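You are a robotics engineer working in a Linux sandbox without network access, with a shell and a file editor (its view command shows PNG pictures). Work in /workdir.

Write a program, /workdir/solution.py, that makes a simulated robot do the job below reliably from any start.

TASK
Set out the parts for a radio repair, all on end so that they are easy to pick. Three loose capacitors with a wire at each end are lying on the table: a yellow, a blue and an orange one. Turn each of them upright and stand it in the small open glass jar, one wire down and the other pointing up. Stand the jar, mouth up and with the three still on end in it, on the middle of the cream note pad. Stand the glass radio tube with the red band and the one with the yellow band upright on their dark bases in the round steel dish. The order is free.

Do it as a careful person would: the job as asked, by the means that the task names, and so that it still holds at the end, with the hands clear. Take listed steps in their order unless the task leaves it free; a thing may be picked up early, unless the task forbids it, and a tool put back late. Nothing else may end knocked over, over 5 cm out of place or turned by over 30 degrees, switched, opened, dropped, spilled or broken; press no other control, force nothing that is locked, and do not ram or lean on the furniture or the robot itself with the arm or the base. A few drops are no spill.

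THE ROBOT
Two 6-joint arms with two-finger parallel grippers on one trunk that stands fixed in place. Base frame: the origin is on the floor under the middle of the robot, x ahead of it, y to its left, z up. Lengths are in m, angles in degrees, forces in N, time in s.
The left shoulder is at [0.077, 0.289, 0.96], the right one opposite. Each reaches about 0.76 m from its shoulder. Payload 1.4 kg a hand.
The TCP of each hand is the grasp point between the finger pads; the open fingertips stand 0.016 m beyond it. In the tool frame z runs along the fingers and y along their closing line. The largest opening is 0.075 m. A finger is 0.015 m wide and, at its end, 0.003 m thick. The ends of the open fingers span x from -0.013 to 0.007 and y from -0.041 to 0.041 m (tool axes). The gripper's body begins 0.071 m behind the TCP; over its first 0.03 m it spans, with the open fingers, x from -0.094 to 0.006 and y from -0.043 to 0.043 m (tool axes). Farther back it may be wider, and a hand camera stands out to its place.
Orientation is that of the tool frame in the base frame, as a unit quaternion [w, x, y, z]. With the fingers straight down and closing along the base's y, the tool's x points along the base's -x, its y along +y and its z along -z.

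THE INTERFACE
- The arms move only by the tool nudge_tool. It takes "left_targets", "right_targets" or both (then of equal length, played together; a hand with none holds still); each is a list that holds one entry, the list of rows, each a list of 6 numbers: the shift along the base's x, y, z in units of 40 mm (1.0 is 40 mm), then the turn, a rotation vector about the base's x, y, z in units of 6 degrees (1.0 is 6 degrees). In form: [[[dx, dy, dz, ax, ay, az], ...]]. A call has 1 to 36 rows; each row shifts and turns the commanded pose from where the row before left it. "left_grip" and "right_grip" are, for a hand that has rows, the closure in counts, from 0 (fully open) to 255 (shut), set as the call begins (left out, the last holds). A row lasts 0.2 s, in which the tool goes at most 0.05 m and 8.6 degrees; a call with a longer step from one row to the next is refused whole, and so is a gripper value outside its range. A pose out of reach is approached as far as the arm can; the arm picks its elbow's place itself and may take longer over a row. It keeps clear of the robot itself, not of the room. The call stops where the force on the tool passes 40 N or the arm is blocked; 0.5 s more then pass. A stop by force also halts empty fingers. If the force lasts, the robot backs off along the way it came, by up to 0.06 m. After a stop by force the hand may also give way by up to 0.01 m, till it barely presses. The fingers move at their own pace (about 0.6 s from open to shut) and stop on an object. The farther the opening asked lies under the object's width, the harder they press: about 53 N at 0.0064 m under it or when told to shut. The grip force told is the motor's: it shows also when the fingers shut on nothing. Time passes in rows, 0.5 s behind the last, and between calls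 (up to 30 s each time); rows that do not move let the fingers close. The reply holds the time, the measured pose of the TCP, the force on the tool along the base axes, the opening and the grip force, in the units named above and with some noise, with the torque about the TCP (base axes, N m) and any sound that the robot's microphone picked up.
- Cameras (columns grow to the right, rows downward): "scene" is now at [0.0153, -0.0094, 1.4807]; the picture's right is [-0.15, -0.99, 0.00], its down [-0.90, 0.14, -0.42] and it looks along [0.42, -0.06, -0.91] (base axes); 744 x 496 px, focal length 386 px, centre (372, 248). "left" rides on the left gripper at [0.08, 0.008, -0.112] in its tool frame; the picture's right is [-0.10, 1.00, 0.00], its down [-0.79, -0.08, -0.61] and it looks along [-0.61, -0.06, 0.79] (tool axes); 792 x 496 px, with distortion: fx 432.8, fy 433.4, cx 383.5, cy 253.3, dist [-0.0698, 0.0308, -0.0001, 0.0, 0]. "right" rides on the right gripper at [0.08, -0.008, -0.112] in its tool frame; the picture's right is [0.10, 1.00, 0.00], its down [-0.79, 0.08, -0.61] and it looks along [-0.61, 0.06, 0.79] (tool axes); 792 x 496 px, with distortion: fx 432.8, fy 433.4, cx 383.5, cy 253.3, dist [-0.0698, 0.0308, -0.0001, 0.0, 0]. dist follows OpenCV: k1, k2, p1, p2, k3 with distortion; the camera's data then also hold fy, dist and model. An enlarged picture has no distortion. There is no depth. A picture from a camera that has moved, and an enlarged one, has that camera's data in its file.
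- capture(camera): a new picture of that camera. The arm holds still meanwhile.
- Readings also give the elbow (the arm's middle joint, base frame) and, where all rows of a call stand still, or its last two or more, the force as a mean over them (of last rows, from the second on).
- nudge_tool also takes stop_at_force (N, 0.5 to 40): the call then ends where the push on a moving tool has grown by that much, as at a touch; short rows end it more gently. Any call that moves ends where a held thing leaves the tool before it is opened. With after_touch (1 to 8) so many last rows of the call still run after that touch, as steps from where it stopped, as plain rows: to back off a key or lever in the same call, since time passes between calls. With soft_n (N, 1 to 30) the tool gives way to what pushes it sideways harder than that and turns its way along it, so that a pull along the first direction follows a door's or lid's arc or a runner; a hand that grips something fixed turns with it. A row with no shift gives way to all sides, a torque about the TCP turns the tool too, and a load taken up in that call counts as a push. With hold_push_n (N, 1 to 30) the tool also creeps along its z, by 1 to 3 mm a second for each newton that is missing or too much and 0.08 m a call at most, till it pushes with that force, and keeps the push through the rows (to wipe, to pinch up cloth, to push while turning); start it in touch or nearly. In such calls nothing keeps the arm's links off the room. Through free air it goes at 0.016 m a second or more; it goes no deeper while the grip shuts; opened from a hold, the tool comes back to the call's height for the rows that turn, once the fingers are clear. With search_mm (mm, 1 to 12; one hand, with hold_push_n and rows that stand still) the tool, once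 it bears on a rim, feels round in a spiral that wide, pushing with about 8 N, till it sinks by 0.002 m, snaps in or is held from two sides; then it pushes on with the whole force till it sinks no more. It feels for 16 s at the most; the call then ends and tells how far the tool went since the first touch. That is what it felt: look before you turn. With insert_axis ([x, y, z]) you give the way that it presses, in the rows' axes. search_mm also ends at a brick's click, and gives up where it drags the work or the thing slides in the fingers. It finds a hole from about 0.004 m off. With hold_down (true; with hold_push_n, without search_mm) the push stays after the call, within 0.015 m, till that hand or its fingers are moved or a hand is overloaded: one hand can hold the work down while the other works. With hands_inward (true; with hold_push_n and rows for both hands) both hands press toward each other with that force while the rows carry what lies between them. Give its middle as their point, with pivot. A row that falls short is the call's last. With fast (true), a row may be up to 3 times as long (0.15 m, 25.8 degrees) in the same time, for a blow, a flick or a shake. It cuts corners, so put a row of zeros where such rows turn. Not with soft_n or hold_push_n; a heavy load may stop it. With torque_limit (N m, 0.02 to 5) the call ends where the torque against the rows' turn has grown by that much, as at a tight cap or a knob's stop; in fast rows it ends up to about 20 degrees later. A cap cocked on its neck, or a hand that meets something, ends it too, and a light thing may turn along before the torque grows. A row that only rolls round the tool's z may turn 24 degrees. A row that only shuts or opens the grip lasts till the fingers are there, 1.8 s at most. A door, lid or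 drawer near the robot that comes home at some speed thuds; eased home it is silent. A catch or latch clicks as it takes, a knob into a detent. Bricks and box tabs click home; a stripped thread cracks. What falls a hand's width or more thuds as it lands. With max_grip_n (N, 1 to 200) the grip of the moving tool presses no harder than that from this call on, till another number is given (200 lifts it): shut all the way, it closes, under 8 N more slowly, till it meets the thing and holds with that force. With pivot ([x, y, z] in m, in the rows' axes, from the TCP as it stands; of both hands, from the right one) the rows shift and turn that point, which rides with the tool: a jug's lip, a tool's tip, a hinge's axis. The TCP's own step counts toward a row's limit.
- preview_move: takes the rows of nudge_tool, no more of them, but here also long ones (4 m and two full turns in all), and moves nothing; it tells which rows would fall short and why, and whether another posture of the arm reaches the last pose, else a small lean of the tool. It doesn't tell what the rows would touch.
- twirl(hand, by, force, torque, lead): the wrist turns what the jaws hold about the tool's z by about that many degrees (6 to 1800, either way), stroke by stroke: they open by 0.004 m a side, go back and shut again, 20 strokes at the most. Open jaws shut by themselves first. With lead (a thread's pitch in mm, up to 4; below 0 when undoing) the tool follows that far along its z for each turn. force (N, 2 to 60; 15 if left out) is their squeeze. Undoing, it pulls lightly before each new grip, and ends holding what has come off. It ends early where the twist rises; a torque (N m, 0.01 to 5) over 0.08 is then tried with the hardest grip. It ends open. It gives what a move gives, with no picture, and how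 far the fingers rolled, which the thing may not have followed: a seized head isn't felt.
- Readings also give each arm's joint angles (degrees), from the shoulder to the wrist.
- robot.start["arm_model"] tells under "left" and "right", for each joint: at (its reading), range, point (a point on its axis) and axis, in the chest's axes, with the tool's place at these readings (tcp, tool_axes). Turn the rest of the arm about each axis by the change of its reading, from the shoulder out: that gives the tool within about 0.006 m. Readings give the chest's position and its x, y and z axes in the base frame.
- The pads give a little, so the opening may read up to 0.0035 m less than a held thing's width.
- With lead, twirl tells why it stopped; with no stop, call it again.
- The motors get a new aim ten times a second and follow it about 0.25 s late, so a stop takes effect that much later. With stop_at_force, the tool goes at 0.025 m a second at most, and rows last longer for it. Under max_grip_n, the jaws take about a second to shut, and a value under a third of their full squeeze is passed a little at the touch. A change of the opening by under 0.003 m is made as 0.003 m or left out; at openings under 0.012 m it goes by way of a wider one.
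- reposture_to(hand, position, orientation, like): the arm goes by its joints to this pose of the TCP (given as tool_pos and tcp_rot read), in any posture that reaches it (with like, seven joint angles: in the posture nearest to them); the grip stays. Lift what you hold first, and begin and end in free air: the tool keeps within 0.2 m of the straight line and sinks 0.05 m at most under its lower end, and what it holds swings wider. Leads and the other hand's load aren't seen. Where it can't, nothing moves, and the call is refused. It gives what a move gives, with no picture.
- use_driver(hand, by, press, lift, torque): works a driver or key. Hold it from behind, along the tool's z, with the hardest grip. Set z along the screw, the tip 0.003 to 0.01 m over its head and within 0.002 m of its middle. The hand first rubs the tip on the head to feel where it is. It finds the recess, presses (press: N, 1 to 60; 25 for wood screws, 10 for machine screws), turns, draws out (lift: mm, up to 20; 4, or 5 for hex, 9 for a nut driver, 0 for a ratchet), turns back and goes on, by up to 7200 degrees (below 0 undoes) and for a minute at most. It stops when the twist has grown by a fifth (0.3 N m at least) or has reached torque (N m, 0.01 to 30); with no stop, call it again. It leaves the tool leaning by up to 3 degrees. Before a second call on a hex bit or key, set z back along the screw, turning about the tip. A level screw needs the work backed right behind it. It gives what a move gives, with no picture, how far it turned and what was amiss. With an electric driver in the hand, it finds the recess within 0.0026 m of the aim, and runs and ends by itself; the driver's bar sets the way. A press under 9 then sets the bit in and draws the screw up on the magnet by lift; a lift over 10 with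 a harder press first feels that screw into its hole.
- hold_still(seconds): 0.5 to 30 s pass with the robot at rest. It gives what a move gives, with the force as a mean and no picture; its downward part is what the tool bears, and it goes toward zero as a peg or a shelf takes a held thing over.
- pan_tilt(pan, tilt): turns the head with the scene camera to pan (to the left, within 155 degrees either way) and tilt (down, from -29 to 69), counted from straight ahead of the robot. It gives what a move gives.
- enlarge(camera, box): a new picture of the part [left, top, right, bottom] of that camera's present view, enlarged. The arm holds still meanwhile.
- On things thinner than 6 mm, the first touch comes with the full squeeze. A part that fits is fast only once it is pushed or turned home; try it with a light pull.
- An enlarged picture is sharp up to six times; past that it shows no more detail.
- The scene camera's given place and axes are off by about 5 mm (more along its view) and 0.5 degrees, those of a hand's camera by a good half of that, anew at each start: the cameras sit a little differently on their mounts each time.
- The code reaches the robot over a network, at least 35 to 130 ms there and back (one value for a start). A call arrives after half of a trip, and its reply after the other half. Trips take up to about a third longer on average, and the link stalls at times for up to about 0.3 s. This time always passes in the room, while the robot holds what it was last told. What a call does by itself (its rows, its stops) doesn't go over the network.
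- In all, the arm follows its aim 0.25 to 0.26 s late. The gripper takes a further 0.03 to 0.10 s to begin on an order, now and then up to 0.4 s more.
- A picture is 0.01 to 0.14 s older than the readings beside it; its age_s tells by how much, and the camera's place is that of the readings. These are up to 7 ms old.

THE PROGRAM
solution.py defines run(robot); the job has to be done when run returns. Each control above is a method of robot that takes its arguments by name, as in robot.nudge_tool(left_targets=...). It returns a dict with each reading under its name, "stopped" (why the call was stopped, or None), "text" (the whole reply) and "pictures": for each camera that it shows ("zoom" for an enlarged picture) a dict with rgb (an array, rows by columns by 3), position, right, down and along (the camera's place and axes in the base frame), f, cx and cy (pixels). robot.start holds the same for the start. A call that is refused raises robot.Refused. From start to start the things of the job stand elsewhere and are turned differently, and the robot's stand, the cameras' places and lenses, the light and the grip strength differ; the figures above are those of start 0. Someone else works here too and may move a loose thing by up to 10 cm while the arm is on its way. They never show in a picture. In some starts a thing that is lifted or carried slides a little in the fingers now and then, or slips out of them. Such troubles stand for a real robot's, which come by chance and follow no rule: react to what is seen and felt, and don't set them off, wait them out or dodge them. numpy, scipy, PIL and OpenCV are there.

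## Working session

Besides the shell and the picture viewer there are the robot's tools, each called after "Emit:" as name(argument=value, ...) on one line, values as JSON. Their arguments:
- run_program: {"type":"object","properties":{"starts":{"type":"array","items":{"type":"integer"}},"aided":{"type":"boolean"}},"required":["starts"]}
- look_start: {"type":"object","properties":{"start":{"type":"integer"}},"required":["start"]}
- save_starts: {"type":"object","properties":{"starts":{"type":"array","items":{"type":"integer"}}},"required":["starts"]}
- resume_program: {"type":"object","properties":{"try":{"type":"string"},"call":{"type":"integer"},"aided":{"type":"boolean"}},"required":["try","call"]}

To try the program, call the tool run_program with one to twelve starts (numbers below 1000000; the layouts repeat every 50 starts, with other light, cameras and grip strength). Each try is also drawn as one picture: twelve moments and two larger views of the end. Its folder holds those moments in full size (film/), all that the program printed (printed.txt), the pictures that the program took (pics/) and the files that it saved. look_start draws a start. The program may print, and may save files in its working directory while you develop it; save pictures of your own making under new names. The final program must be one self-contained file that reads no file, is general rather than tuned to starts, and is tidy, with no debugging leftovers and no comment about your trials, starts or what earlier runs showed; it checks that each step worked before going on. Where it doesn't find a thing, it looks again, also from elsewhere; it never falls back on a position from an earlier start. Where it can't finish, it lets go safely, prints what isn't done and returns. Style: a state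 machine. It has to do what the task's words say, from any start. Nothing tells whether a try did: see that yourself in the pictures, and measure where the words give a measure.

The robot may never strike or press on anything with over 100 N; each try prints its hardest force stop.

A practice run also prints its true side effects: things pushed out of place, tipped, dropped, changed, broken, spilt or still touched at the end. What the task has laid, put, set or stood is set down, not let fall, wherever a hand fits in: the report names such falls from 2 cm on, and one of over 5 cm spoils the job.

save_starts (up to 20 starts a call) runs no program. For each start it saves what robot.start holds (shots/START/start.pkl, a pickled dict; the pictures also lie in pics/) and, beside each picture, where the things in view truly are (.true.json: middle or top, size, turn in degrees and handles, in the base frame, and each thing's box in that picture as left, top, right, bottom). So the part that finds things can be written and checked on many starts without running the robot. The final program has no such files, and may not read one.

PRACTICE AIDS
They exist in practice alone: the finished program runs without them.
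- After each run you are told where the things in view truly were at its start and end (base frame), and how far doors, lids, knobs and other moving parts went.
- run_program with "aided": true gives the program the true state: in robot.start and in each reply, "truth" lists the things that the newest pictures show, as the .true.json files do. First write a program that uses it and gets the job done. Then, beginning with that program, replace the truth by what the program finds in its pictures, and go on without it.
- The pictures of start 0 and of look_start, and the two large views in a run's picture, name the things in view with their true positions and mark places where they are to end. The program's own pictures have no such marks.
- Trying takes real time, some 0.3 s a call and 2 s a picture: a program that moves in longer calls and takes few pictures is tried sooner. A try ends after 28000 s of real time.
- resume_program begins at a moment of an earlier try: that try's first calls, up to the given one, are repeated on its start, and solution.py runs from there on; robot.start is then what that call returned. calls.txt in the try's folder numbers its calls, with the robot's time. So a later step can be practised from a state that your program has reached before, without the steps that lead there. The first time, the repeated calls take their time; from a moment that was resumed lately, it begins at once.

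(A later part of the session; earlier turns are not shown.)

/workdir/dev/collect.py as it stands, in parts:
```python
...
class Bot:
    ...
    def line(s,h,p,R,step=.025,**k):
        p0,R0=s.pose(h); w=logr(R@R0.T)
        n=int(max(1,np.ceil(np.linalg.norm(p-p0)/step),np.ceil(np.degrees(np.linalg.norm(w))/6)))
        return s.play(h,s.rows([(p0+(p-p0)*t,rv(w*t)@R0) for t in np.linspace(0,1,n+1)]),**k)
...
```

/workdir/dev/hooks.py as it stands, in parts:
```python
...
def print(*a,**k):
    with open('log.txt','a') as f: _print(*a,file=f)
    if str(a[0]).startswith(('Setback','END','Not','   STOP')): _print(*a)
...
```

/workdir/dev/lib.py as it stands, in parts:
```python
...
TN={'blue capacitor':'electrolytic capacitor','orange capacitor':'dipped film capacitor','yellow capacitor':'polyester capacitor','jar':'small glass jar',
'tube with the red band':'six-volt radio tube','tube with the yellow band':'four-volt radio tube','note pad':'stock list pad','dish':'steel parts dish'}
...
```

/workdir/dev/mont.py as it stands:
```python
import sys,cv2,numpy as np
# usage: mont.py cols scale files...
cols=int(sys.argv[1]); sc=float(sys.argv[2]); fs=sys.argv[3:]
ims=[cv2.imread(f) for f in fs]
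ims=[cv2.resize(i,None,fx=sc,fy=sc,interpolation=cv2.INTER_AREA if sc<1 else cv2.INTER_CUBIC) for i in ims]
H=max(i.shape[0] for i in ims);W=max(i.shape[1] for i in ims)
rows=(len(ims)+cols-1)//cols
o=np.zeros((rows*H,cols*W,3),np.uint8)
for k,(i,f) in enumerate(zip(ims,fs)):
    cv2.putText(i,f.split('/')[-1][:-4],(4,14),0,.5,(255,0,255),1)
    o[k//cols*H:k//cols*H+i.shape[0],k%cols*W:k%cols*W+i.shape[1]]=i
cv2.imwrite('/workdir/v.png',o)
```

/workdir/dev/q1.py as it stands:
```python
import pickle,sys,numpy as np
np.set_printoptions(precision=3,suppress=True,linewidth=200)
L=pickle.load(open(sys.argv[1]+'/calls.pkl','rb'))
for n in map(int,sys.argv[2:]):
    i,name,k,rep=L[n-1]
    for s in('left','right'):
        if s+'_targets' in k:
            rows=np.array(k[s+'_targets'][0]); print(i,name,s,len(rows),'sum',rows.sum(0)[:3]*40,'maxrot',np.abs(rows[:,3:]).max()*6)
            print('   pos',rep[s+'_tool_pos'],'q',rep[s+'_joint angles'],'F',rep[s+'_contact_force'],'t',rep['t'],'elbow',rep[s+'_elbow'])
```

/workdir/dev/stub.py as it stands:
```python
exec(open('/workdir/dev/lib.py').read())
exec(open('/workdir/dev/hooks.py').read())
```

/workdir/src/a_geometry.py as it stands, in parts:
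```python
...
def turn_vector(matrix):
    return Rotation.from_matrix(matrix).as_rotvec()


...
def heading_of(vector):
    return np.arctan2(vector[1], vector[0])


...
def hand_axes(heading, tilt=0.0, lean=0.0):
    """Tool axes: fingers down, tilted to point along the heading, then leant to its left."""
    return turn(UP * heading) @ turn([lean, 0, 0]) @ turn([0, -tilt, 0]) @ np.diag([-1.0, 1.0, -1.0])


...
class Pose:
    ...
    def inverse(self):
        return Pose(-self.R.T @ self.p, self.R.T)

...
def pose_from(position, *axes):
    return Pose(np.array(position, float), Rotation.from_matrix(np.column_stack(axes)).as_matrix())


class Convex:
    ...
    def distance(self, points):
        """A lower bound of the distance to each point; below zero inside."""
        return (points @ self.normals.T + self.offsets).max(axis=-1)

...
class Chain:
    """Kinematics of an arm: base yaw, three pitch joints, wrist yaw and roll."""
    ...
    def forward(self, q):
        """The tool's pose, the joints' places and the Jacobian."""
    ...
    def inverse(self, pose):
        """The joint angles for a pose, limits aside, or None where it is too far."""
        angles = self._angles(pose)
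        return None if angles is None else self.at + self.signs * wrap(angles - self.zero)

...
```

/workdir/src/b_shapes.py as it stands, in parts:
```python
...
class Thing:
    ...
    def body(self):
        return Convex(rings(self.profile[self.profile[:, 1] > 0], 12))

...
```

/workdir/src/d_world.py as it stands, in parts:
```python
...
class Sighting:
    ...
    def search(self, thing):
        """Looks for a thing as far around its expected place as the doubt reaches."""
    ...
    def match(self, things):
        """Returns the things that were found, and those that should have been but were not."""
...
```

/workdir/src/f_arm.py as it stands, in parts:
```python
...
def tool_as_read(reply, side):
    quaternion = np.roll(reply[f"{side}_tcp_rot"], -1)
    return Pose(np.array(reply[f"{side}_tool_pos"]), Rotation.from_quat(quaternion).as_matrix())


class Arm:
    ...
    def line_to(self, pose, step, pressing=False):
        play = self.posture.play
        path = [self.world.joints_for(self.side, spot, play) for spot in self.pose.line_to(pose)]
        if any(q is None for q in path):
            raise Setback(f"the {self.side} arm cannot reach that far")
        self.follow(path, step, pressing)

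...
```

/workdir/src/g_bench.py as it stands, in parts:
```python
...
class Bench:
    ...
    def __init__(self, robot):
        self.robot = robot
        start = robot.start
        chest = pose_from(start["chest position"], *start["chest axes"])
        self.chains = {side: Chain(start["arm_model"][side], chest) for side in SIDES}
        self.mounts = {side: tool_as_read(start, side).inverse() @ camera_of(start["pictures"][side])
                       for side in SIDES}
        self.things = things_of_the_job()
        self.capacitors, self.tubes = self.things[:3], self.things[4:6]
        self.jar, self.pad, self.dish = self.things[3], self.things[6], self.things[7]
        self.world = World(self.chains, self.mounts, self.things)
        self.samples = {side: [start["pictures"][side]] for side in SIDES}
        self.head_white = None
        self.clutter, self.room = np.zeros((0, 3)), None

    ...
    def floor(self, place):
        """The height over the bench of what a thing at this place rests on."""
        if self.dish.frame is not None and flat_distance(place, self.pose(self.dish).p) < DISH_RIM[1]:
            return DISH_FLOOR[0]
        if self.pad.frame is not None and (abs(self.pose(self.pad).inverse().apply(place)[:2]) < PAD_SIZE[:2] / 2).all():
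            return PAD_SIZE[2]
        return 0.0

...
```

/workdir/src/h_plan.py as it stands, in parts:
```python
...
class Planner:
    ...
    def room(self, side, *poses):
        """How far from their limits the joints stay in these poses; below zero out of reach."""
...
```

```bash
cd /workdir; cat > solution.py <<'E'
exec(open('/workdir/dev/lib.py').read())
def run(robot):
    st=pickle.load(open('/workdir/shots/5/start.pkl','rb'))
    chest = pose_from(st["chest position"], *st["chest axes"])
    rng=np.random.default_rng(0); out=[]; t0=time.time()
    while len(out)<2400 and time.time()-t0<500:
        side='left' if rng.random()<.7 else 'right'; sg=SIDES[side]
        ch=Chain(st['arm_model'][side],chest); here=tool_as_read(robot.start,side)
        y=rng.uniform(-.2,.62)*sg; z=rng.uniform(.77,1.05)
        R=hand_axes(rng.uniform(-130,130)*DEG,rng.uniform(-40,58)*DEG,rng.uniform(-16,16)*DEG)
        poses=[Pose(np.array([x,y,z]),R) for x in np.arange(.46,.1,-.012)]
        ok=[(q is not None and ch.room(q)>0) for q in map(ch.inverse,poses)]
        if not any(ok[:12]): continue
        i=ok.index(True); j=i
        while j<len(ok) and ok[j]: j+=1
        poses=poses[i:j]
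        if len(poses)<6: continue
        mid=Pose(np.array([.4,.3*sg,.95]),hand_axes(0))
        seq=[here,mid]+mid.line_to(poses[0],9,200*DEG)[:-1]+poses
        q0,q1=ch.inverse(mid),ch.inverse(poses[0])
        seq=[here,mid]+[ch.forward(q0+(q1-q0)*t)[0] for t in(1/3,2/3)]+poses
        rows=[np.r_[(b.p-a.p)/.04,turn_vector(b.R@a.R.T)/(6*DEG)].tolist() for a,b in zip(seq,seq[1:])]
        try: r=robot.preview_move(**{side+'_targets':[rows]})
        except robot.Refused as e: print(e); continue
        out.append((side,[(p.p,p.R) for p in seq[1:]],r['text']))
    pickle.dump(out,open('prev.pkl','wb')); print(len(out))
E
```

```text
(no output)
```

Emit:
resume_program(try="013_start5", call=139)

```text
start 5: the program ran to its end; ended at 546 s after 2380 calls; force stops 0; side effects: none; picture: runs/015_start5/film.png
truly, at the start (base frame, m): electrolytic capacitor middle [0.398, 0.194, 0.766], turned -20.0 degrees; nut jar top [0.385, 0.092, 0.764], turned 100.0 degrees; dipped film capacitor middle [0.479, 0.029, 0.767], turned 176.0 degrees; polyester capacitor middle [0.507, 0.196, 0.765], turned -100.0 degrees; small glass jar middle [0.385, 0.092, 0.786], turned 100.0 degrees; stock list pad middle [0.402, 0.362, 0.762], turned -70.0 degrees; six-volt radio tube middle [0.541, -0.017, 0.802], turned -19.0 degrees; dish top [0.405, -0.279, 0.774], turned -7.0 degrees; four-volt radio tube middle [0.469, -0.122, 0.807], turned -8.0 degrees; steel parts dish middle [0.405, -0.279, 0.781], turned -7.0 degrees; jar lid middle [0.62, 0.35, 0.766], turned -90.0 degrees; large carbon resistor middle [0.635, 0.05, 0.764], turned -82.0 degrees; old paper capacitor middle [0.635, -0.185, 0.768], turned -80.0 degrees; film resistor middle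 [0.685, 0.015, 0.764], turned -102.0 degrees
truly, at the end (base frame, m): electrolytic capacitor middle [0.398, 0.194, 0.766], turned -20.0 degrees; nut jar top [0.404, 0.363, 0.768], turned 149.0 degrees; dipped film capacitor middle [0.408, 0.355, 0.815], turned -69.0 degrees; polyester capacitor middle [0.507, 0.196, 0.765], turned -100.0 degrees; small glass jar middle [0.404, 0.363, 0.79], turned 149.0 degrees; stock list pad middle [0.402, 0.362, 0.762], turned -70.0 degrees; six-volt radio tube middle [0.43, -0.273, 0.816], turned -48.0 degrees; dish top [0.405, -0.279, 0.774], turned -7.0 degrees; four-volt radio tube middle [0.39, -0.301, 0.821], turned -2.0 degrees; steel parts dish middle [0.405, -0.279, 0.781], turned -7.0 degrees; sponge middle [0.55, -0.49, 0.776]; unsealed disc pouch middle [0.51, -0.78, 0.764], turned -96.0 degrees
2380
```

```bash
cd /workdir; cp dev/stub.py solution.py; cat > dev/body.py <<'E'
exec(open('/workdir/dev/lib.py').read())
import re,collections
D=pickle.load(open('runs/015_start5/prev.pkl','rb'))
print(collections.Counter(re.sub(r'[-\d.]+','N',re.search(r'\(row \d+: ([^;]*)',t).group(1)) if '(row' in t else t for s,p,t in D))
S=[]
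for side,ps,t in D:
    m=re.search(r'short: rows? ([\d, ]+)',t)
    bad=[int(a) for a in re.findall(r'\d+',m.group(1))] if m else []
    if bad and bad[0]<4: continue
    for i,(p,R) in enumerate(ps[3:],4):
        S.append((side,Pose(p,R),bool(bad) and i>=bad[0]))
        if bad and i>=bad[0]: break
print(len(S),sum(b for *_,b in S))
pickle.dump([(s,p.p,p.R,b) for s,p,b in S],open('dev/body.pkl','wb'))
E
python dev/body.py
```

```text
Counter({'every row is in reach': 1274, "the arm would meet the robot's body": 1105, 'the arm would meet the other arm': 1})
54830 1106
```

```bash
cd /workdir; cat > dev/body2.py <<'E'
exec(open('/workdir/dev/lib.py').read())
S=pickle.load(open('dev/body.pkl','rb'))
g=np.stack(np.meshgrid(*[np.arange(a,b,.008) for a,b in((-.11,.1),(-.06,.06),(-.22,.02))]),-1).reshape(-1,3)
ins=np.min([s.distance(g) for s in HAND_SOLIDS],0)<0.002
pts=g[ins]; print(len(pts))
V=np.zeros((60,160,8),int); B=V.copy()
for side,p,R,b in S:
    if p[0]>.38 and not b: continue
    w=pts@R.T+p; w[:,1]*=SIDES[side]
    i=np.floor((w-[-.1,-.6,.76])/[.008,.008,.06]).astype(int); i=i[((i>=0)&(i<V.shape)).all(1)]
    (B if b else V)[tuple(i.T)]+=1
ims=[]
for k in range(8):
    im=np.full((60,160,3),255,np.uint8); im[B[...,k]>0]=(0,0,255); im[V[...,k]>0]=(0,200,0)
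    im=cv2.resize(im[::-1,::-1],None,fx=4,fy=4,interpolation=0)
    for x in(0,.1,.2): cv2.line(im,(0,240-int((x+.1)/.002)),(640,240-int((x+.1)/.002)),(0,0,0))
    for y in(-.2,0,.2,.3,.4): cv2.line(im,(640-int((y+.6)/.002),0),(640-int((y+.6)/.002),240),(0,0,0))
    cv2.putText(im,'z %.2f'%(.76+.06*k),(540,230),0,.6,(0,0,0),2); ims.append(im)
cv2.imwrite('v.png',np.vstack([np.hstack(ims[i:i+2]) for i in range(0,8,2)]))
E
python dev/body2.py
```

```text
3580
```

View /workdir/v.png

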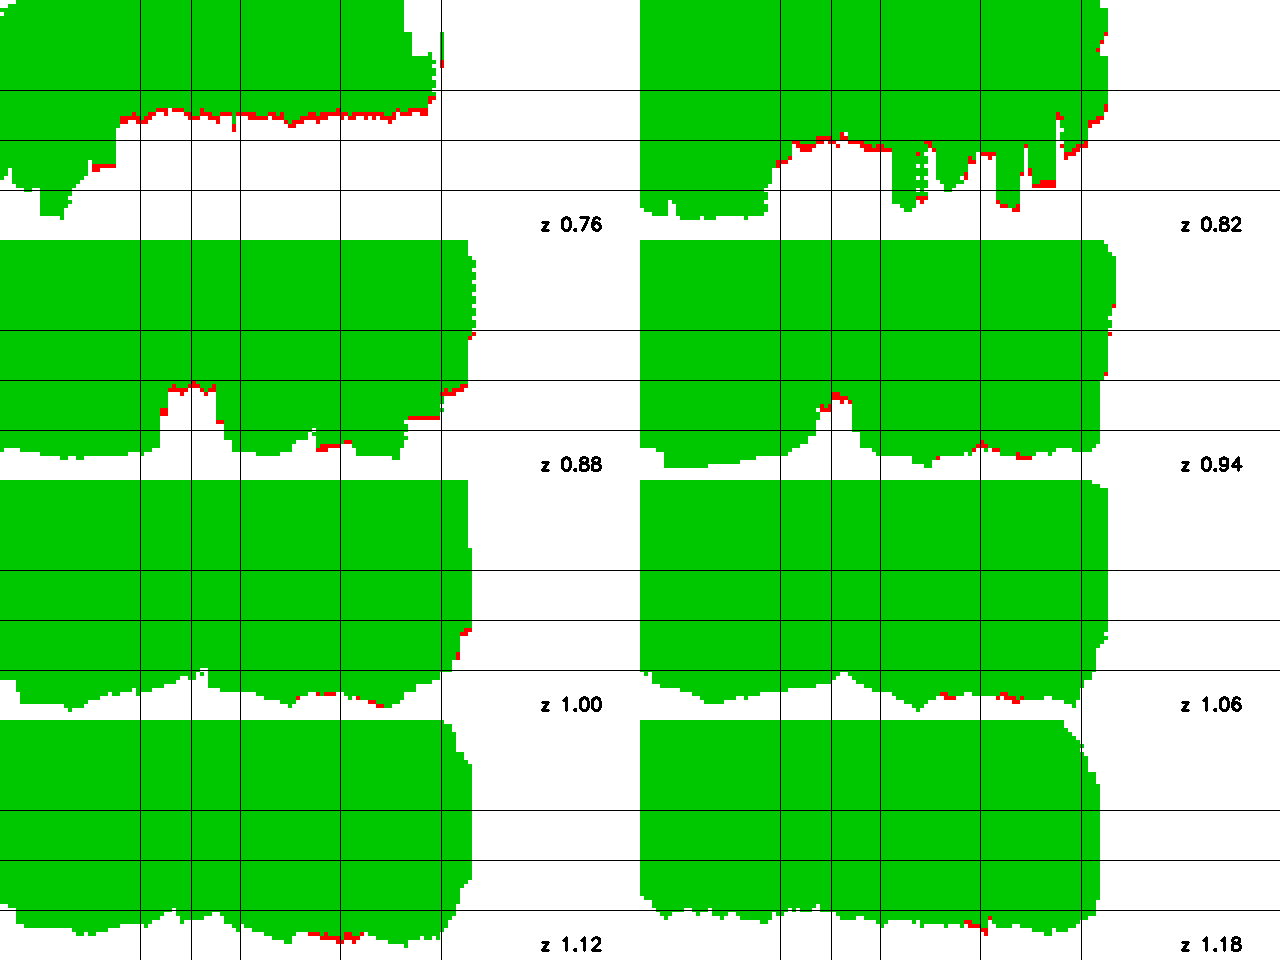

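```bash
cd /workdir; cat > dev/body3.py <<'E'
exec(open('/workdir/dev/lib.py').read())
np.set_printoptions(precision=3)
S=pickle.load(open('dev/body.pkl','rb'))
bad=[(s,p,R) for s,p,R,b in S if b]
# boundary x of the tcp against y, z and tilt
import collections
T=collections.defaultdict(list)
for s,p,R in bad:
    if -R[2,2]<.9 and R[0,2]>.35: T[(int((p[2]-.77)/.07),int((p[1]*SIDES[s]+.2)/.08))].append(p[0]-R[0,2]*.2)
for k in range(4): print('z%.2f'%(.805+.07*k),' '.join('%4.0f/%d'%(np.median(T[k,j])*1e3,len(T[k,j])) if T[k,j] else '     -' for j in range(10)))
from scipy.optimize import minimize
idx=[i for i,x in enumerate(S) if x[3] or x[1][0]<.34 and i%3==0]
P=np.array([S[i][1] for i in idx]); R=np.array([S[i][2] for i in idx]); y=np.array([S[i][3] for i in idx]); sg=np.array([SIDES[S[i][0]] for i in idx])
print(len(idx))
def dist(v):
    sp=v[:16].reshape(4,4); bx=v[16:].reshape(-1,4)
    W=P[:,None]+np.einsum('nij,kj->nki',R,sp[:,:3]); W[...,1]=np.abs(W[...,1])
    d=[]
    for k,(X,Y,Z,c) in enumerate(bx):
        e=np.stack([W[...,0]-X,np.abs(W[...,1]-(.3 if k==1 else 0))-Y,W[...,2]-Z],-1)
        d.append((np.linalg.norm(np.maximum(e,0),axis=-1)+np.minimum(e.max(-1),0)-sp[:,3]-(c if k else 0)).min(1))
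    return np.min(d,0)
def loss(v):
    d=dist(v)/.005
    return np.where(y,5*np.log1p((np.maximum(d+1,0)/2)**2),np.log1p((np.maximum(-d,0)/2)**2)).sum()
v=np.array([0,0,0,.03, -.05,0,-.07,.05, -.045,0,-.18,.06, .07,0,-.12,.03, .14,.4,.86,0, .1,.05,.96,0, .02,.05,1.5,0])
r=minimize(loss,v,method='L-BFGS-B',options=dict(maxiter=120,eps=2e-4)); v=r.x
print(r.fun,v.reshape(-1,4)); d=dist(v)*1e3
print(np.percentile(d[y],[1,5,25,50,75,95,99]),np.percentile(d[~y],[.1,1,5,25]))
E
export OMP_NUM_THREADS=1 OPENBLAS_NUM_THREADS=1; time python dev/body3.py
```

```text
z0.81  173/11  186/16  169/10  191/13  184/12  178/8  180/12  178/4  149/13  164/1
z0.88  127/8   70/8   80/17  120/7   78/12  119/6  110/17  137/11   99/3      -
z0.95      -    4/6   -9/1   18/3   99/6  107/13  110/11  104/4  135/1      -
z1.02      -  -18/2  -22/2      -      -   78/3   83/2  102/1      -      -
12319
287.3235701497464 [[-0.008  0.001 -0.017  0.034]
 [-0.04   0.    -0.075  0.059]
 [-0.061 -0.007 -0.187  0.046]
 [ 0.083  0.005 -0.122  0.018]
 [ 0.168  0.434  0.865  0.   ]
 [ 0.059 -0.     0.968  0.07 ]
 [ 0.008  0.049  1.5   -0.023]]
[-32.82  -26.464 -18.16  -12.429  -7.885  -1.826   3.105] [-20.109  -8.759   0.839  34.497]
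real	0m42.133s
user	0m41.910s
sys	0m0.075s
```

```bash
cd /workdir; python - <<'E'
import pickle,numpy as np
c=np.array([pickle.load(open(f'shots/{i}/start.pkl','rb'))['chest position'] for i in range(30)]); print(c.min(0),c.max(0))
E
grep -n "" runs/013_start1/log.txt | sed -n '60,200p' | cut -c1-170
```

```text
[-2.000e-04 -2.000e-04  9.598e-01] [1.000e-04 2.000e-04 9.602e-01]
60:   101 look l found jar,pad jar(2.9 -1.9 -0.1) pad(3.1 -2.8 0.3)
61:   104 survey changed [] lost [] 
62:104 t=204 approach cO left direct h0 t40 l0
63:   107 look l found cO,tR,dish cO(1.7 -6.2 0.2) pad(3.3 -2.8 0.3)
64:   109 look l found cO cO(1.7 -6.2 0.2) pad(3.3 -2.8 0.3)
65:109 t=219 take
66:   111 look l found cO cO(1.7 -6.2 0.2) pad(3.3 -2.9 0.3)
67:     touch 113 [ 0.  -1.3 -0.3]
68:   116 look l found tR,cO cO(1.0 -8.1 0.1 tilt 90/0) pad(3.3 -2.9 0.3)
69:116 t=230 carry w 13.0
70:     plan jar h-89 az-100 rise62 s2.9
71:   119 look l found cB,cY,jar,cO cO(2.6 -3.3 0.6 tilt 7/84) jar(2.6 -2.3 -0.1)
72:119 t=246 insert
73:     plan jar h-89 az-100 rise62 s2.9
74:   121 look l found cB,cY,pad,cO cO(2.9 -4.3 -0.5 tilt 7/84) jar(2.6 -2.3 -0.1)
75:     feel 123 [ 0.6 -1.4 -0.3]
76:     feel 124 [-0.6 -1.   0.6]
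77:     feel 125 [-0.7 -2.   0.1]
78:   126 look l found cB,cY,pad,cO cO(3.1 -3.4 0.3 tilt 7/84) jar(2.6 -2.3 -0.1)
79:     feel 127 [-1.3 -2.7 -0.1]
80:   128 look l found pad,cO cO(2.4 -3.9 0.3 tilt 7/85) jar(2.6 -2.4 -0.2)
81:     feel 129 [-0.5 -2.1  2.3]
82:     feel 131 [-0.2 -3.5  8.6]
83:Setback: the orange capacitor met something on its way into the jar.
84:131 t=263 recover
85:   135 survey changed [] lost [] 
86:135 t=273 carry w 13.0
87:     plan jar h-89 az-100 rise62 s2.9
88:   138 look l found cB,cY,jar,cO cO(2.5 -4.2 0.5 tilt 8/84) jar(2.6 -2.4 -0.2)
89:138 t=282 insert
90:     plan jar h-77 az-60 rise62 s2.9
91:   140 look l found cB,cY,pad,cO cO(2.9 -4.9 -0.2 tilt 7/84) jar(2.6 -2.4 -0.2)
92:     feel 142 [ 0.1 -1.3 -2.4]
93:     feel 143 [-0.2 -1.7 -1.7]
94:     feel 144 [ 0.2 -1.8 -2.8]
95:   145 look l found cB,cY,pad,cO cO(3.4 -3.2 -0.4 tilt 7/85) jar(2.6 -2.5 -0.2)
96:     feel 146 [-0.4 -2.6 -1.3]
97:   147 look l found cB,pad,cO cO(3.0 -3.1 0.0 tilt 7/85) jar(2.6 -2.5 -0.2)
98:     feel 148 [-0.1 -2.9  2.2]
99:     feel 150 [ 1.5 -4.6  8.1]
100:Setback: the orange capacitor met something on its way into the jar.
101:150 t=300 recover
102:   154 survey changed [] lost [] 
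103:154 t=310 carry w 13.0
104:     plan jar h-60 az-60 rise62 s2.9
105:   157 look l found cB,cY,jar,pad,cO cO(3.1 -3.9 0.4 tilt 8/83) jar(2.6 -2.5 -0.2)
106:157 t=321 insert
107:     plan jar h-81 az-20 rise60 s2.7
108:   159 look l found cB,cY,pad,cO cO(3.0 -3.7 0.8 tilt 7/87) jar(2.6 -2.5 -0.2)
109:     feel 163 [ 0.1 -0.9 -0.3]
110:     feel 164 [ 0.9 -0.7  0.8]
111:     feel 165 [ 0.3 -1.8  0.2]
112:   166 look l found cB,cY,pad,cO cO(2.9 -4.0 0.6 tilt 7/87) jar(2.6 -2.6 -0.2)
113:     feel 167 [ 0.5 -1.4  0.7]
114:   168 look l found cB,cY,pad,cO cO(3.1 -3.1 0.9 tilt 7/87) jar(2.6 -2.6 -0.2)
115:     feel 169 [ 0.4 -0.4  1. ]
116:     feel 170 [ 0.5 -1.4  0.3]
117:170 t=340 release
118:   174 look l found cB,cO,cY cO(3.8 -3.0 -0.6 tilt 11/81) jar(3.0 -2.3 -0.2)
119:   174 look l found cB,cO,cY cO(3.8 -3.0 -0.5 tilt 11/81) jar(3.1 -2.3 -0.2)
120:   177 survey changed [] lost [] 
121:177 t=352 approach cB left direct h0 t40 l0
122:   180 look l found cB,cY,pad cB(3.0 -3.3 0.5) jar(3.2 -2.9 -0.2)
123:   182 look l found cB,cY,pad cB(3.0 -3.3 0.5) jar(3.2 -2.9 -0.2)
124:182 t=362 take
125:   184 look l found cB,cY,pad cB(2.9 -3.3 0.5) jar(3.2 -2.9 -0.2)
126:     touch 186 [ 0.3  1.1 -0.4]
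127:   189 look l found cY,pad,cB cB(1.7 -3.7 1.0 tilt 89/0) jar(3.2 -2.9 -0.2)
128:189 t=374 carry w 11.0
129:     plan jar h-54 az180 rise58 s1.6
130:   192 look l found cO,cY,jar,pad,cB cB(3.3 -2.5 1.7 tilt 9/95) jar(3.3 -2.8 -0.3)
131:192 t=384 insert
132:     plan jar h-54 az180 rise60 s1.5
133:   194 look l found cY,pad,cB cB(3.3 -3.2 1.0 tilt 9/95) jar(3.3 -2.8 -0.3)
134:     feel 196 [-0.6 -1.8 -0.7]
135:     feel 197 [-1.1 -0.9 -1.3]
136:     feel 198 [-1.2  0.8 -1.6]
137:   199 look l found cY,pad,cB cB(3.7 -3.7 1.1 tilt 9/94) jar(3.3 -2.8 -0.3)
138:     feel 200 [0.1 0.5 0. ]
139:   201 look l found cY,pad,cB cB(3.4 -3.7 0.8 tilt 9/93) jar(3.3 -2.8 -0.3)
140:     feel 202 [ 0.6 -0.7  0.1]
141:     feel 204 [ 1.4 -1.   6.2]
142:Setback: the blue capacitor met something on its way into the jar.
143:204 t=402 recover
144:   208 survey changed [] lost [] 
145:208 t=412 carry w 11.0
146:     plan jar h-54 az180 rise58 s1.4
147:   211 look l found cO,cY,jar,pad,cB cB(3.3 -2.9 2.0 tilt 8/93) jar(2.1 -2.2 -0.3)
148:211 t=423 insert
149:     plan jar h-55 az180 rise60 s1.4
150:   213 look l found cY,pad,cB cB(3.2 -3.0 1.4 tilt 8/93) jar(2.1 -2.2 -0.3)
151:     feel 215 [-0.5 -2.  -0.4]
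152:     feel 216 [-1.  -1.5  0.2]
153:     feel 217 [-0.9 -0.4 -1.5]
154:   218 look l found cY,pad,cB cB(3.6 -3.7 0.6 tilt 8/92) jar(2.0 -2.2 -0.3)
155:     feel 219 [-0.9 -1.4  0.2]
156:   220 look l found cY,pad,cB cB(4.1 -3.3 1.0 tilt 8/92) jar(2.0 -2.2 -0.3)
157:     feel 221 [-1.7 -1.2  0.2]
158:     feel 223 [ 0.9 -1.9  6.5]
159:Setback: the blue capacitor met something on its way into the jar.
160:223 t=440 recover
161:   227 survey changed [] lost [] 
162:227 t=451 carry w 11.0
163:     plan jar h-55 az180 rise60 s1.3
164:   230 look l found cO,cY,jar,pad,cB cB(2.7 -3.0 1.6 tilt 7/91) jar(-1.7 -0.3 -0.3)
165:230 t=462 insert
166:     plan jar h-55 az180 rise58 s1.5
167:   232 look l found cY,pad,cB cB(2.8 -3.0 1.6 tilt 8/92) jar(-1.7 -0.3 -0.3)
168:     feel 234 [-2.1 -2.3 -2.7]
169:     feel 235 [-1.  -0.6  0.1]
170:     feel 237 [ 0.6 -1.8  9.5]
171:Setback: the blue capacitor met something on its way into the jar.
172:237 t=474 recover
173:   241 survey changed ['jar', 'cO'] lost [] jar(3.5 -3.0 -0.0) cO(4.5 -1.9 -0.7 tilt 10/80)
174:241 t=484 carry w 11.0
175:     plan None h36 az0 rise20 s1.7
176:   243 look l found cB cB(1.0 -2.0 -0.3 tilt 89/3)
177:243 t=488 set_down
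178:   245 look l found cB cB(2.4 -2.1 0.3 tilt 90/2)
179:     touch 246 [4.4 2.7 0.3]
180:246 t=492 release
181:   249 look l found cB cB(2.2 -2.1 0.0)
182:   252 survey changed [] lost [] 
183:252 t=500 approach jar left direct h-25 t40 l0
184:   255 look l found cO,cY,jar,pad jar(3.5 -2.9 -0.1)
185:   257 look l found cO,cY,jar,pad jar(3.4 -2.8 -0.2)
186:257 t=511 take
187:   260 look l found cO,cY,jar,pad jar(3.6 -2.7 -0.4)
188:   263 look l found cY,pad,jar jar(6.0 -2.6 -1.4 tilt 0/1)
189:263 t=521 carry w 48.2
190:     plan note pad h0 az0 rise20 s1.7
191:   265 look l found pad,jar jar(7.2 -2.2 -1.6 tilt 1/1) pad(3.3 -2.9 0.5)
192:265 t=524 set_down
193:   267 look l found pad,jar jar(6.6 -2.6 -1.8 tilt 0/0) pad(3.3 -2.9 0.5)
194:     touch 269 [ 3.8 -0.4 -2.5]
195:269 t=530 release
196:   272 look l found jar,pad jar(4.7 -2.5 -0.2) pad(4.1 -2.9 0.5)
197:   275 survey changed ['cO'] lost [] cO(5.7 -1.3 0.2 tilt 13/101)
198:275 t=538 approach cB left direct h180 t40 l0
199:   278 look l found cB,cO,jar cB(4.2 -0.9 0.0) pad(4.1 -2.9 0.5)
200:   280 look l found cB cB(4.2 -0.9 0.1) pad(4.1 -2.9 0.5)
```

```bash
cd /workdir; python dev/q1.py runs/013_start1 127 129 130 131 148 149 150 169 170 202 203 204; ls runs/013_start1/pics | head -80 | tr '\n' ' '; ls runs/013_start1/film; python dev/mont.py 2 0.8 runs/013_start1/ov/119_left.jpg runs/013_start1/ov/128_left.jpg runs/013_start1/ov/135_head.jpg
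```

```text
127 nudge_tool left 5 sum [ 0.338  1.442 -9.769] maxrot 0.34676956636184775
   pos [0.4359, 0.3389, 0.8538] q [-26.6, 51.4, 0.0, 80.1, 72.5, 50.6, 54.8] F [-1.8, -2.0, 1.3] t 258.1 elbow [0.2621, 0.4009, 1.125]
129 nudge_tool left 5 sum [ 2.515  2.381 -7.69 ] maxrot 0.4116100709601933
   pos [0.4368, 0.3407, 0.8472] q [-26.7, 52.5, 0.0, 79.7, 71.9, 50.6, 54.5] F [-2.4, -2.4, 1.4] t 260.1 elbow [0.2649, 0.4031, 1.1211]
130 nudge_tool left 5 sum [-2.766 -0.642 -8.317] maxrot 1.0689408152468118
   pos [0.4363, 0.3393, 0.8467] q [-26.8, 52.6, 0.0, 80.1, 71.7, 49.8, 54.5] F [1.1, 0.5, 3.5] t 261.7 elbow [0.2649, 0.4039, 1.12]
131 nudge_tool left 5 sum [2.899 1.752 0.427] maxrot 0.71459109782605
   pos [0.4373, 0.3402, 0.8466] q [-27.0, 53.1, 0.0, 79.5, 72.1, 49.6, 54.4] F [-3.9, -2.7, 3.6] t 263.3 elbow [0.2659, 0.4049, 1.1191]
148 nudge_tool left 5 sum [-0.662  0.957 -8.995] maxrot 0.3266381482529821
   pos [0.442, 0.3401, 0.8465] q [-28.2, 44.6, 0.0, 94.3, 56.2, 46.3, 71.8] F [-1.8, -1.9, 2.2] t 296.8 elbow [0.2409, 0.397, 1.1481]
149 nudge_tool left 5 sum [-0.25   0.743 -6.937] maxrot 0.8020142716387078
   pos [0.4428, 0.3391, 0.8458] q [-28.4, 45.4, 0.0, 94.2, 56.1, 44.8, 71.7] F [-2.5, -3.3, 4.4] t 298.5 elbow [0.243, 0.3989, 1.1451]
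150 nudge_tool left 6 sum [-0.053  0.352 -0.932] maxrot 2.162311108405947
   pos [0.4432, 0.3392, 0.8455] q [-28.5, 45.7, 0.0, 94.2, 55.9, 44.3, 71.7] F [-0.4, -0.3, 3.8] t 300.3 elbow [0.2439, 0.3989, 1.1451]
169 nudge_tool left 5 sum [-1.28   0.273 -9.012] maxrot 0.2228909200656401
   pos [0.4478, 0.3484, 0.8465] q [-29.0, 49.3, 0.0, 87.3, 63.4, 45.7, 71.3] F [0.1, -0.7, 2.0] t 338.7 elbow [0.252, 0.4068, 1.1319]
170 nudge_tool left 5 sum [-0.931  0.214 -6.894] maxrot 0.1403418300763019
   pos [0.447, 0.3477, 0.8389] q [-29.0, 50.0, 0.0, 88.0, 62.1, 45.7, 71.2] F [0.1, -0.1, 1.9] t 340.4 elbow [0.2541, 0.4081, 1.1299]
202 nudge_tool left 5 sum [ 3.971  1.588 -7.264] maxrot 0.6076289301025459
   pos [0.4223, 0.3492, 0.8454] q [-33.6, 33.8, 0.0, 120.7, 22.6, 36.9, 84.1] F [-3.1, -0.5, 1.3] t 398.5 elbow [0.199, 0.3921, 1.1792]
203 nudge_tool left 5 sum [ 0.54   0.673 -6.923] maxrot 0.48745718274683814
   pos [0.4235, 0.3493, 0.8447] q [-33.7, 34.6, 0.0, 120.5, 22.1, 35.7, 84.0] F [-4.2, -3.3, 3.0] t 400.1 elbow [0.2011, 0.394, 1.177]
204 nudge_tool left 5 sum [ 0.144 -0.823 -1.111] maxrot 0.8870641610704785
   pos [0.4242, 0.3485, 0.8446] q [-33.6, 34.8, 0.0, 120.4, 21.8, 35.4, 84.2] F [-2.9, -0.8, 3.6] t 401.8 elbow [0.202, 0.3941, 1.177]
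000_left.json 000_left.png 000_right.json 000_right.png 000_scene.json 000_scene.png 005_zoom.json 005_zoom.png 006_zoom.json 006_zoom.png 009_left.json 009_left.png 011_left.json 011_left.png 014_left.json 014_left.png 017_left.json 017_left.png 019_left.json 019_left.png 022_left.json 022_left.png 028_right.json 028_right.png 030_right.json 030_right.png 033_right.json 033_right.png 036_right.json 036_right.png 038_right.json 038_right.png 041_right.json 041_right.png 043_zoom.json 043_zoom.png 044_zoom.json 044_zoom.png 048_right.json 048_right.png 051_right.json 051_right.png 053_right.json 053_right.png 057_right.json 057_right.png 060_right.json 060_right.png 062_right.json 062_right.png 069_right.json 069_right.png 072_zoom.json 072_zoom.png 073_zoom.json 073_zoom.png 077_right.json 077_right.png 079_right.json 079_right.png 081_right.json 081_right.png 085_right.json 085_right.png 087_right.json 087_right.png 092_right.json 092_right.png 098_right.json 098_right.png 100_zoom.json 100_zoom.png 101_zoom.json 101_zoom.png 105_left.json 105_left.png 107_left.json 107_left.png 111_left.json 111_left.png 00_0s.png
01_31s.png
02_64s.png
03_95s.png
04_125s.png
05_160s.png
06_216s.png
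07_282s.png
08_355s.png
09_448s.png
10_556s.png
11_666s.png
```

View /workdir/v.png

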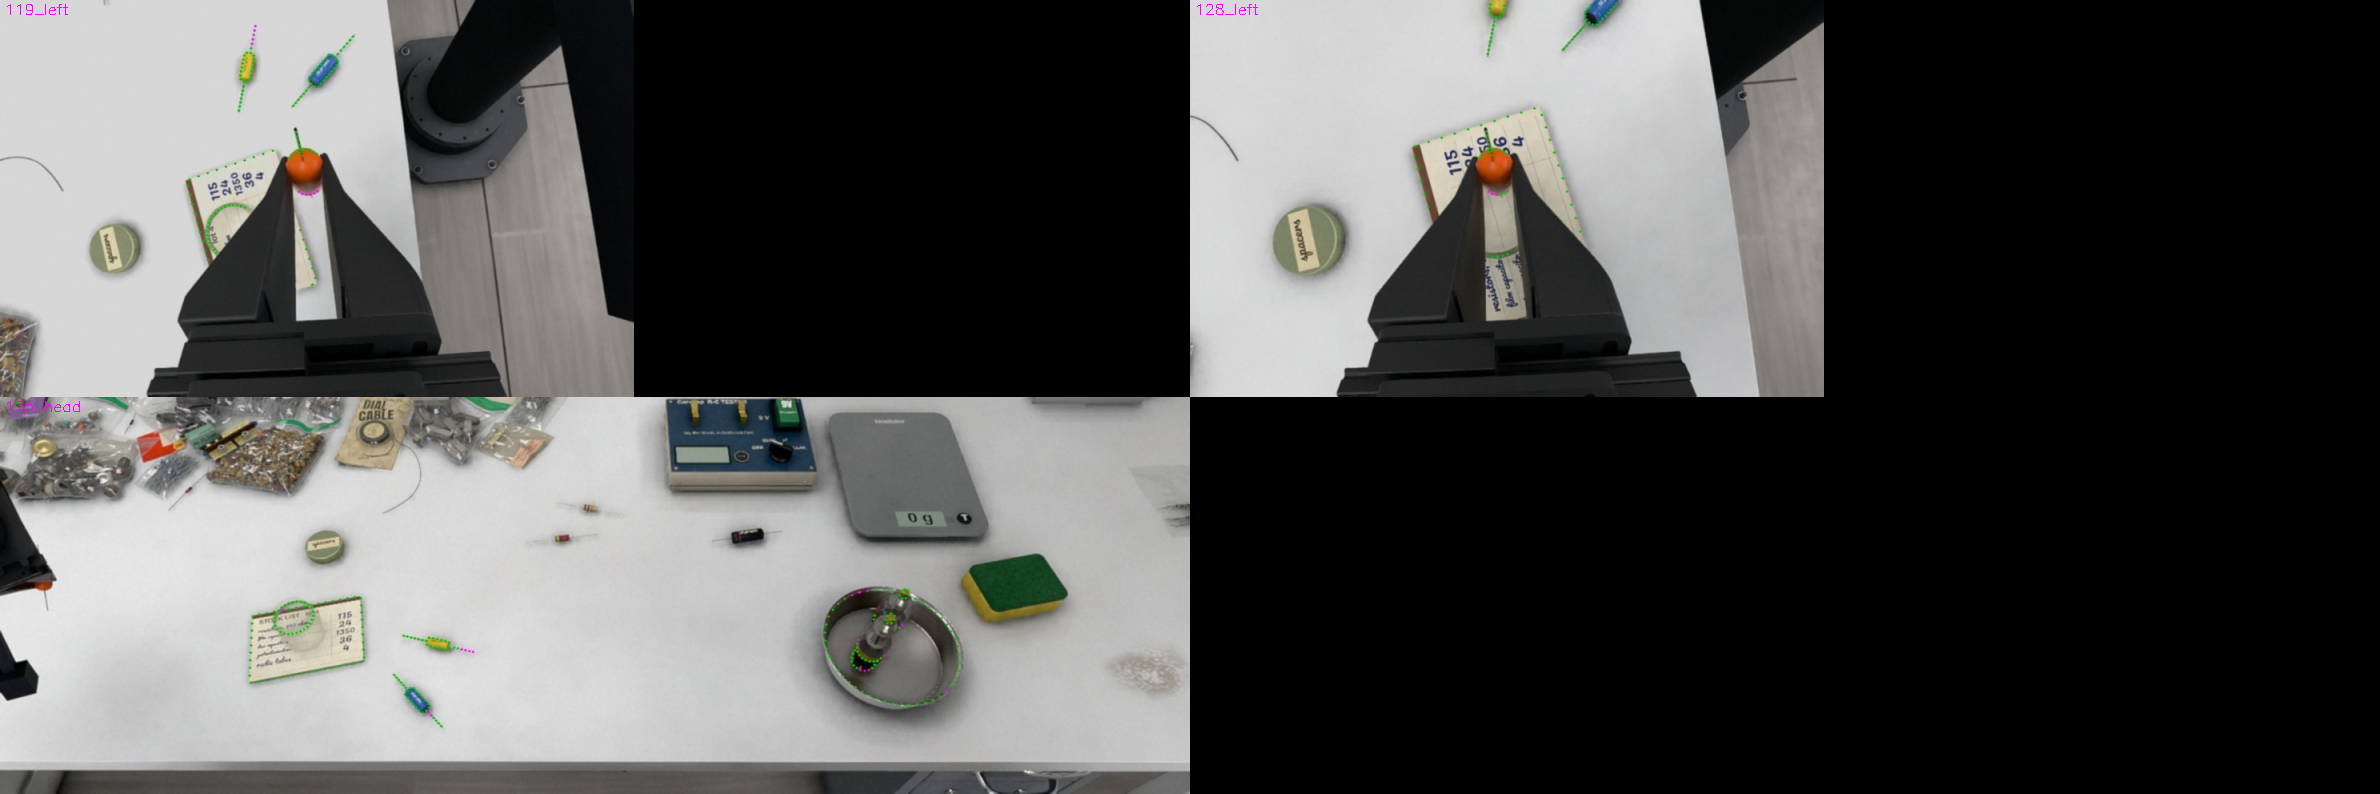

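```bash
cd /workdir; cat > dev/rim.py <<'E'
exec(open('/workdir/dev/lib.py').read())
import re
for run in sys.argv[1:]:
    L=pickle.load(open(run+'/calls.pkl','rb')); lines=open(run+'/log.txt').read().split('\n')
    T={}; TT={}
    for n,name,k,rep in L:
        T.update({t['name']:t for t in rep.get('truth') or []}); TT[n]=dict(T)
    state=None
    for i,l in enumerate(lines):
        m=re.match(r'\d+ t=\d+ (\w+)(?: (\w+))?',l)
        if m:
            if state=='insert' and last:
                n,col=last; t=TT[n][TN[col+' capacitor']]; j=np.array(TT[n][TN['jar']]['centre'])
                ti,ya=np.radians([t['tilt'],t['yaw']]); ax=np.array([np.cos(ti)*np.cos(ya),np.cos(ti)*np.sin(ya),np.sin(ti)])
                if t['tilt']>90: pass
                c=(np.array(t['centre'])-j)*1e3+[0,0,26]
                d=(np.array(L[lastfeel-1][3]['left_tool_pos' if side=='l' else 'right_tool_pos'])-L[n-1][3]['left_tool_pos' if side=='l' else 'right_tool_pos'])*1e3
                c=c+d
                print(run[-9:],n,col,plan,'centre',c,'r %.1f az %.0f'%(np.hypot(*c[:2]),np.degrees(heading_of(c))),'r+R %.1f'%(np.hypot(*c[:2])+{'orange':7,'blue':6,'yellow':5}[col]),'tilt',t['tilt'],m.group(1))
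            state=m.group(1); last=None
            if state=='approach': cur={'cO':'orange','cB':'blue','cY':'yellow'}.get(m.group(2))
        if state=='insert':
            m=re.match(r'\s+(\d+) look (\w)',l)
            if m: last=(int(m.group(1)),cur); side=m.group(2); lastfeel=None
            m=re.match(r'\s+feel (\d+)',l)
            if m and last and lastfeel is None: lastfeel=int(m.group(1))
            if 'plan' in l: plan=' '.join(l.split()[2:5])
        if state=='insert' and last and lastfeel is None and i+1<len(lines) and 'feel' not in lines[i+1]: last=None
E
python dev/rim.py runs/013_start*
```

```text
Traceback (most recent call last):
  File "/workdir/dev/rim.py", line 17, in <module>
    d=(np.array(L[lastfeel-1][3]['left_tool_pos' if side=='l' else 'right_tool_pos'])-L[n-1][3]['left_tool_pos' if side=='l' else 'right_tool_pos'])*1e3
                                                                                      ~~~~~~~~~^^^^^^^^^^^^^^^^^^^^^^^^^^^^^^^^^^^^^^^^^^^^^^^^^^^^
KeyError: 'left_tool_pos'
```

```bash
cd /workdir; cat > dev/rim.py <<'E'
exec(open('/workdir/dev/lib.py').read())
import re
for run in sys.argv[1:]:
    L=pickle.load(open(run+'/calls.pkl','rb')); txt=open(run+'/log.txt').read()
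    T={}; TT={}; pos={}; PP={}
    for n,name,k,rep in L:
        T.update({t['name']:t for t in rep.get('truth') or []}); TT[n]=dict(T)
        pos.update({s[0]:np.array(rep[s+'_tool_pos']) for s in SIDES if s+'_tool_pos' in rep}); PP[n]=dict(pos)
    for m in re.finditer(r't=\d+ insert\n(.*?)\d+ t=\d+ (\w+)',txt,re.S):
        b=m.group(1); looks=re.findall(r'(\d+) look (\w) .* c(\w)\(',b); feels=re.findall(r'feel (\d+) (.*)',b)
        if not feels: continue
        n,side,col=looks[-1]; n=int(n); col={'O':'orange','B':'blue','Y':'yellow'}[col]
        t=TT[n][TN[col+' capacitor']]; j=np.array(TT[n][TN['jar']]['centre'])
        ti,ya=np.radians([t['tilt'],t['yaw']]); ax=np.array([np.cos(ti)*np.cos(ya),np.cos(ti)*np.sin(ya),np.sin(ti)])
        c=(np.array(t['centre'])-j)*1e3+[0,0,26]+(PP[int(feels[-1][0])][side]-PP[n][side])*1e3
        print(run[-6:],n,col,' '.join(b.split()[2:5]),'centre',c,'r %.1f az %.0f'%(np.hypot(*c[:2]),np.degrees(heading_of(c))),'r+R %.1f'%(np.hypot(*c[:2])+{'orange':7,'blue':6,'yellow':5}[col]),'tilt',t['tilt'],feels[-1][1],m.group(2))
E
python dev/rim.py runs/013_start*
```

```text
start0 131 orange h-76 az-60 rise68 centre [ 3.4 -8.3 53.5] r 9.0 az -68 r+R 16.0 tilt 85 [ 1.1 -1.3  1.1] release
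start0 164 blue h-70 az160 rise58 centre [-11.    4.2  62.2] r 11.8 az 159 r+R 17.8 tilt 94 [ 0.2  0.1 -0.2] release
start0 202 yellow h78 az-80 rise58 centre [ -0.7 -11.6  61.8] r 11.6 az -93 r+R 16.6 tilt 99 [0.2 0.9 0.6] release
start1 128 orange h-89 az-100 rise62 centre [ -3.6 -12.7  68.8] r 13.2 az -106 r+R 20.2 tilt 85 [-0.2 -3.5  8.6] recover
start1 147 orange h-77 az-60 rise62 centre [  4.  -14.1  68.5] r 14.7 az -74 r+R 21.7 tilt 85 [ 1.5 -4.6  8.1] recover
start1 168 orange h-81 az-20 rise60 centre [ 6.9 -6.4 61.7] r 9.4 az -43 r+R 16.4 tilt 87 [ 0.5 -1.4  0.3] release
start1 201 blue h-54 az180 rise60 centre [-10.3  -2.6  67.6] r 10.6 az -166 r+R 16.6 tilt 93 [ 1.4 -1.   6.2] recover
start1 220 blue h-55 az180 rise60 centre [-12.9  -4.7  67.4] r 13.7 az -160 r+R 19.7 tilt 92 [ 0.9 -1.9  6.5] recover
start1 232 blue h-55 az180 rise58 centre [-20.1  -1.9  97.2] r 20.2 az -175 r+R 26.2 tilt 92 [ 0.6 -1.8  9.5] recover
start1 300 blue h-82 az0 rise60 centre [11.4 -2.8 62.5] r 11.7 az -14 r+R 17.7 tilt 89 [ 1.6 -1.1 -0.7] release
start1 336 yellow h-65 az60 rise60 centre [ 4.8  9.  62.2] r 10.2 az 62 r+R 15.2 tilt 95 [ 0.1 -1.   1.1] release
start3 132 orange h-88 az-100 rise66 centre [-3.  -8.6 57.2] r 9.1 az -109 r+R 16.1 tilt 84 [ 0.7 -0.9  0.9] release
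start3 167 blue h-81 az40 rise60 centre [ 4.7  5.8 57.5] r 7.5 az 51 r+R 13.5 tilt 95 [-1.  -2.  -4.6] release
start3 202 yellow h-60 az120 rise58 centre [-8.5 10.2 65.7] r 13.3 az 130 r+R 18.3 tilt 99 [-0.9  0.1  2.3] release
start4 173 orange h-89 az-100 rise64 centre [-2.1 -7.7 57.1] r 8.0 az -105 r+R 15.0 tilt 85 [ 0.2 -1.1 -2.6] release
start5 129 orange h-77 az-60 rise64 centre [ 4.9 -8.4 60.4] r 9.7 az -60 r+R 16.7 tilt 85 [1.2 0.7 0.7] release
start5 182 yellow h-65 az60 rise58 centre [ 3.9  7.4 63.7] r 8.4 az 62 r+R 13.4 tilt 96 [-0.4  0.1 -0. ] release
start6 125 orange h-60 az-60 rise64 centre [  5.5 -10.1  59.4] r 11.5 az -61 r+R 18.5 tilt 85 [-1.6 -3.5 -0.5] release
start6 160 blue h-65 az60 rise60 centre [10.3 11.7 67.6] r 15.6 az 49 r+R 21.6 tilt 93 [2.  1.9 5.6] recover
start6 179 blue h-40 az-160 rise58 centre [-5.2 -2.  66. ] r 5.6 az -159 r+R 11.6 tilt 92 [1.  0.5 2.1] release
start6 235 yellow h87 az-120 rise62 centre [-3.5 -4.2 74.1] r 5.5 az -130 r+R 10.5 tilt 98 [1.8 2.3 9.7] recover
start6 253 yellow h86 az-120 rise62 centre [ -2.5 -10.5  54.2] r 10.8 az -103 r+R 15.8 tilt 97 [ 1.3 -2.7 -1.2] release
start7 133 orange h-89 az-100 rise64 centre [-0.8 -7.6 56.4] r 7.6 az -96 r+R 14.6 tilt 88 [0.8 0.2 0.2] release
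start7 194 yellow h-68 az40 rise62 centre [ 6.6  8.2 58.7] r 10.5 az 51 r+R 15.5 tilt 93 [-0.9 -0.7 -1. ] release
start8 127 orange h-93 az-60 rise62 centre [ 2.3 -9.2 60.6] r 9.5 az -76 r+R 16.5 tilt 85 [ 0.4 -1.5  0.5] release
start8 161 blue h-80 az60 rise60 centre [ 2.3  9.6 59.9] r 9.9 az 77 r+R 15.9 tilt 96 [0.1 1.  0.8] release
start8 208 yellow h-55 az160 rise58 centre [-13.2   1.1  59.6] r 13.2 az 175 r+R 18.2 tilt 98 [-0.7 -0.6  0.6] release
```

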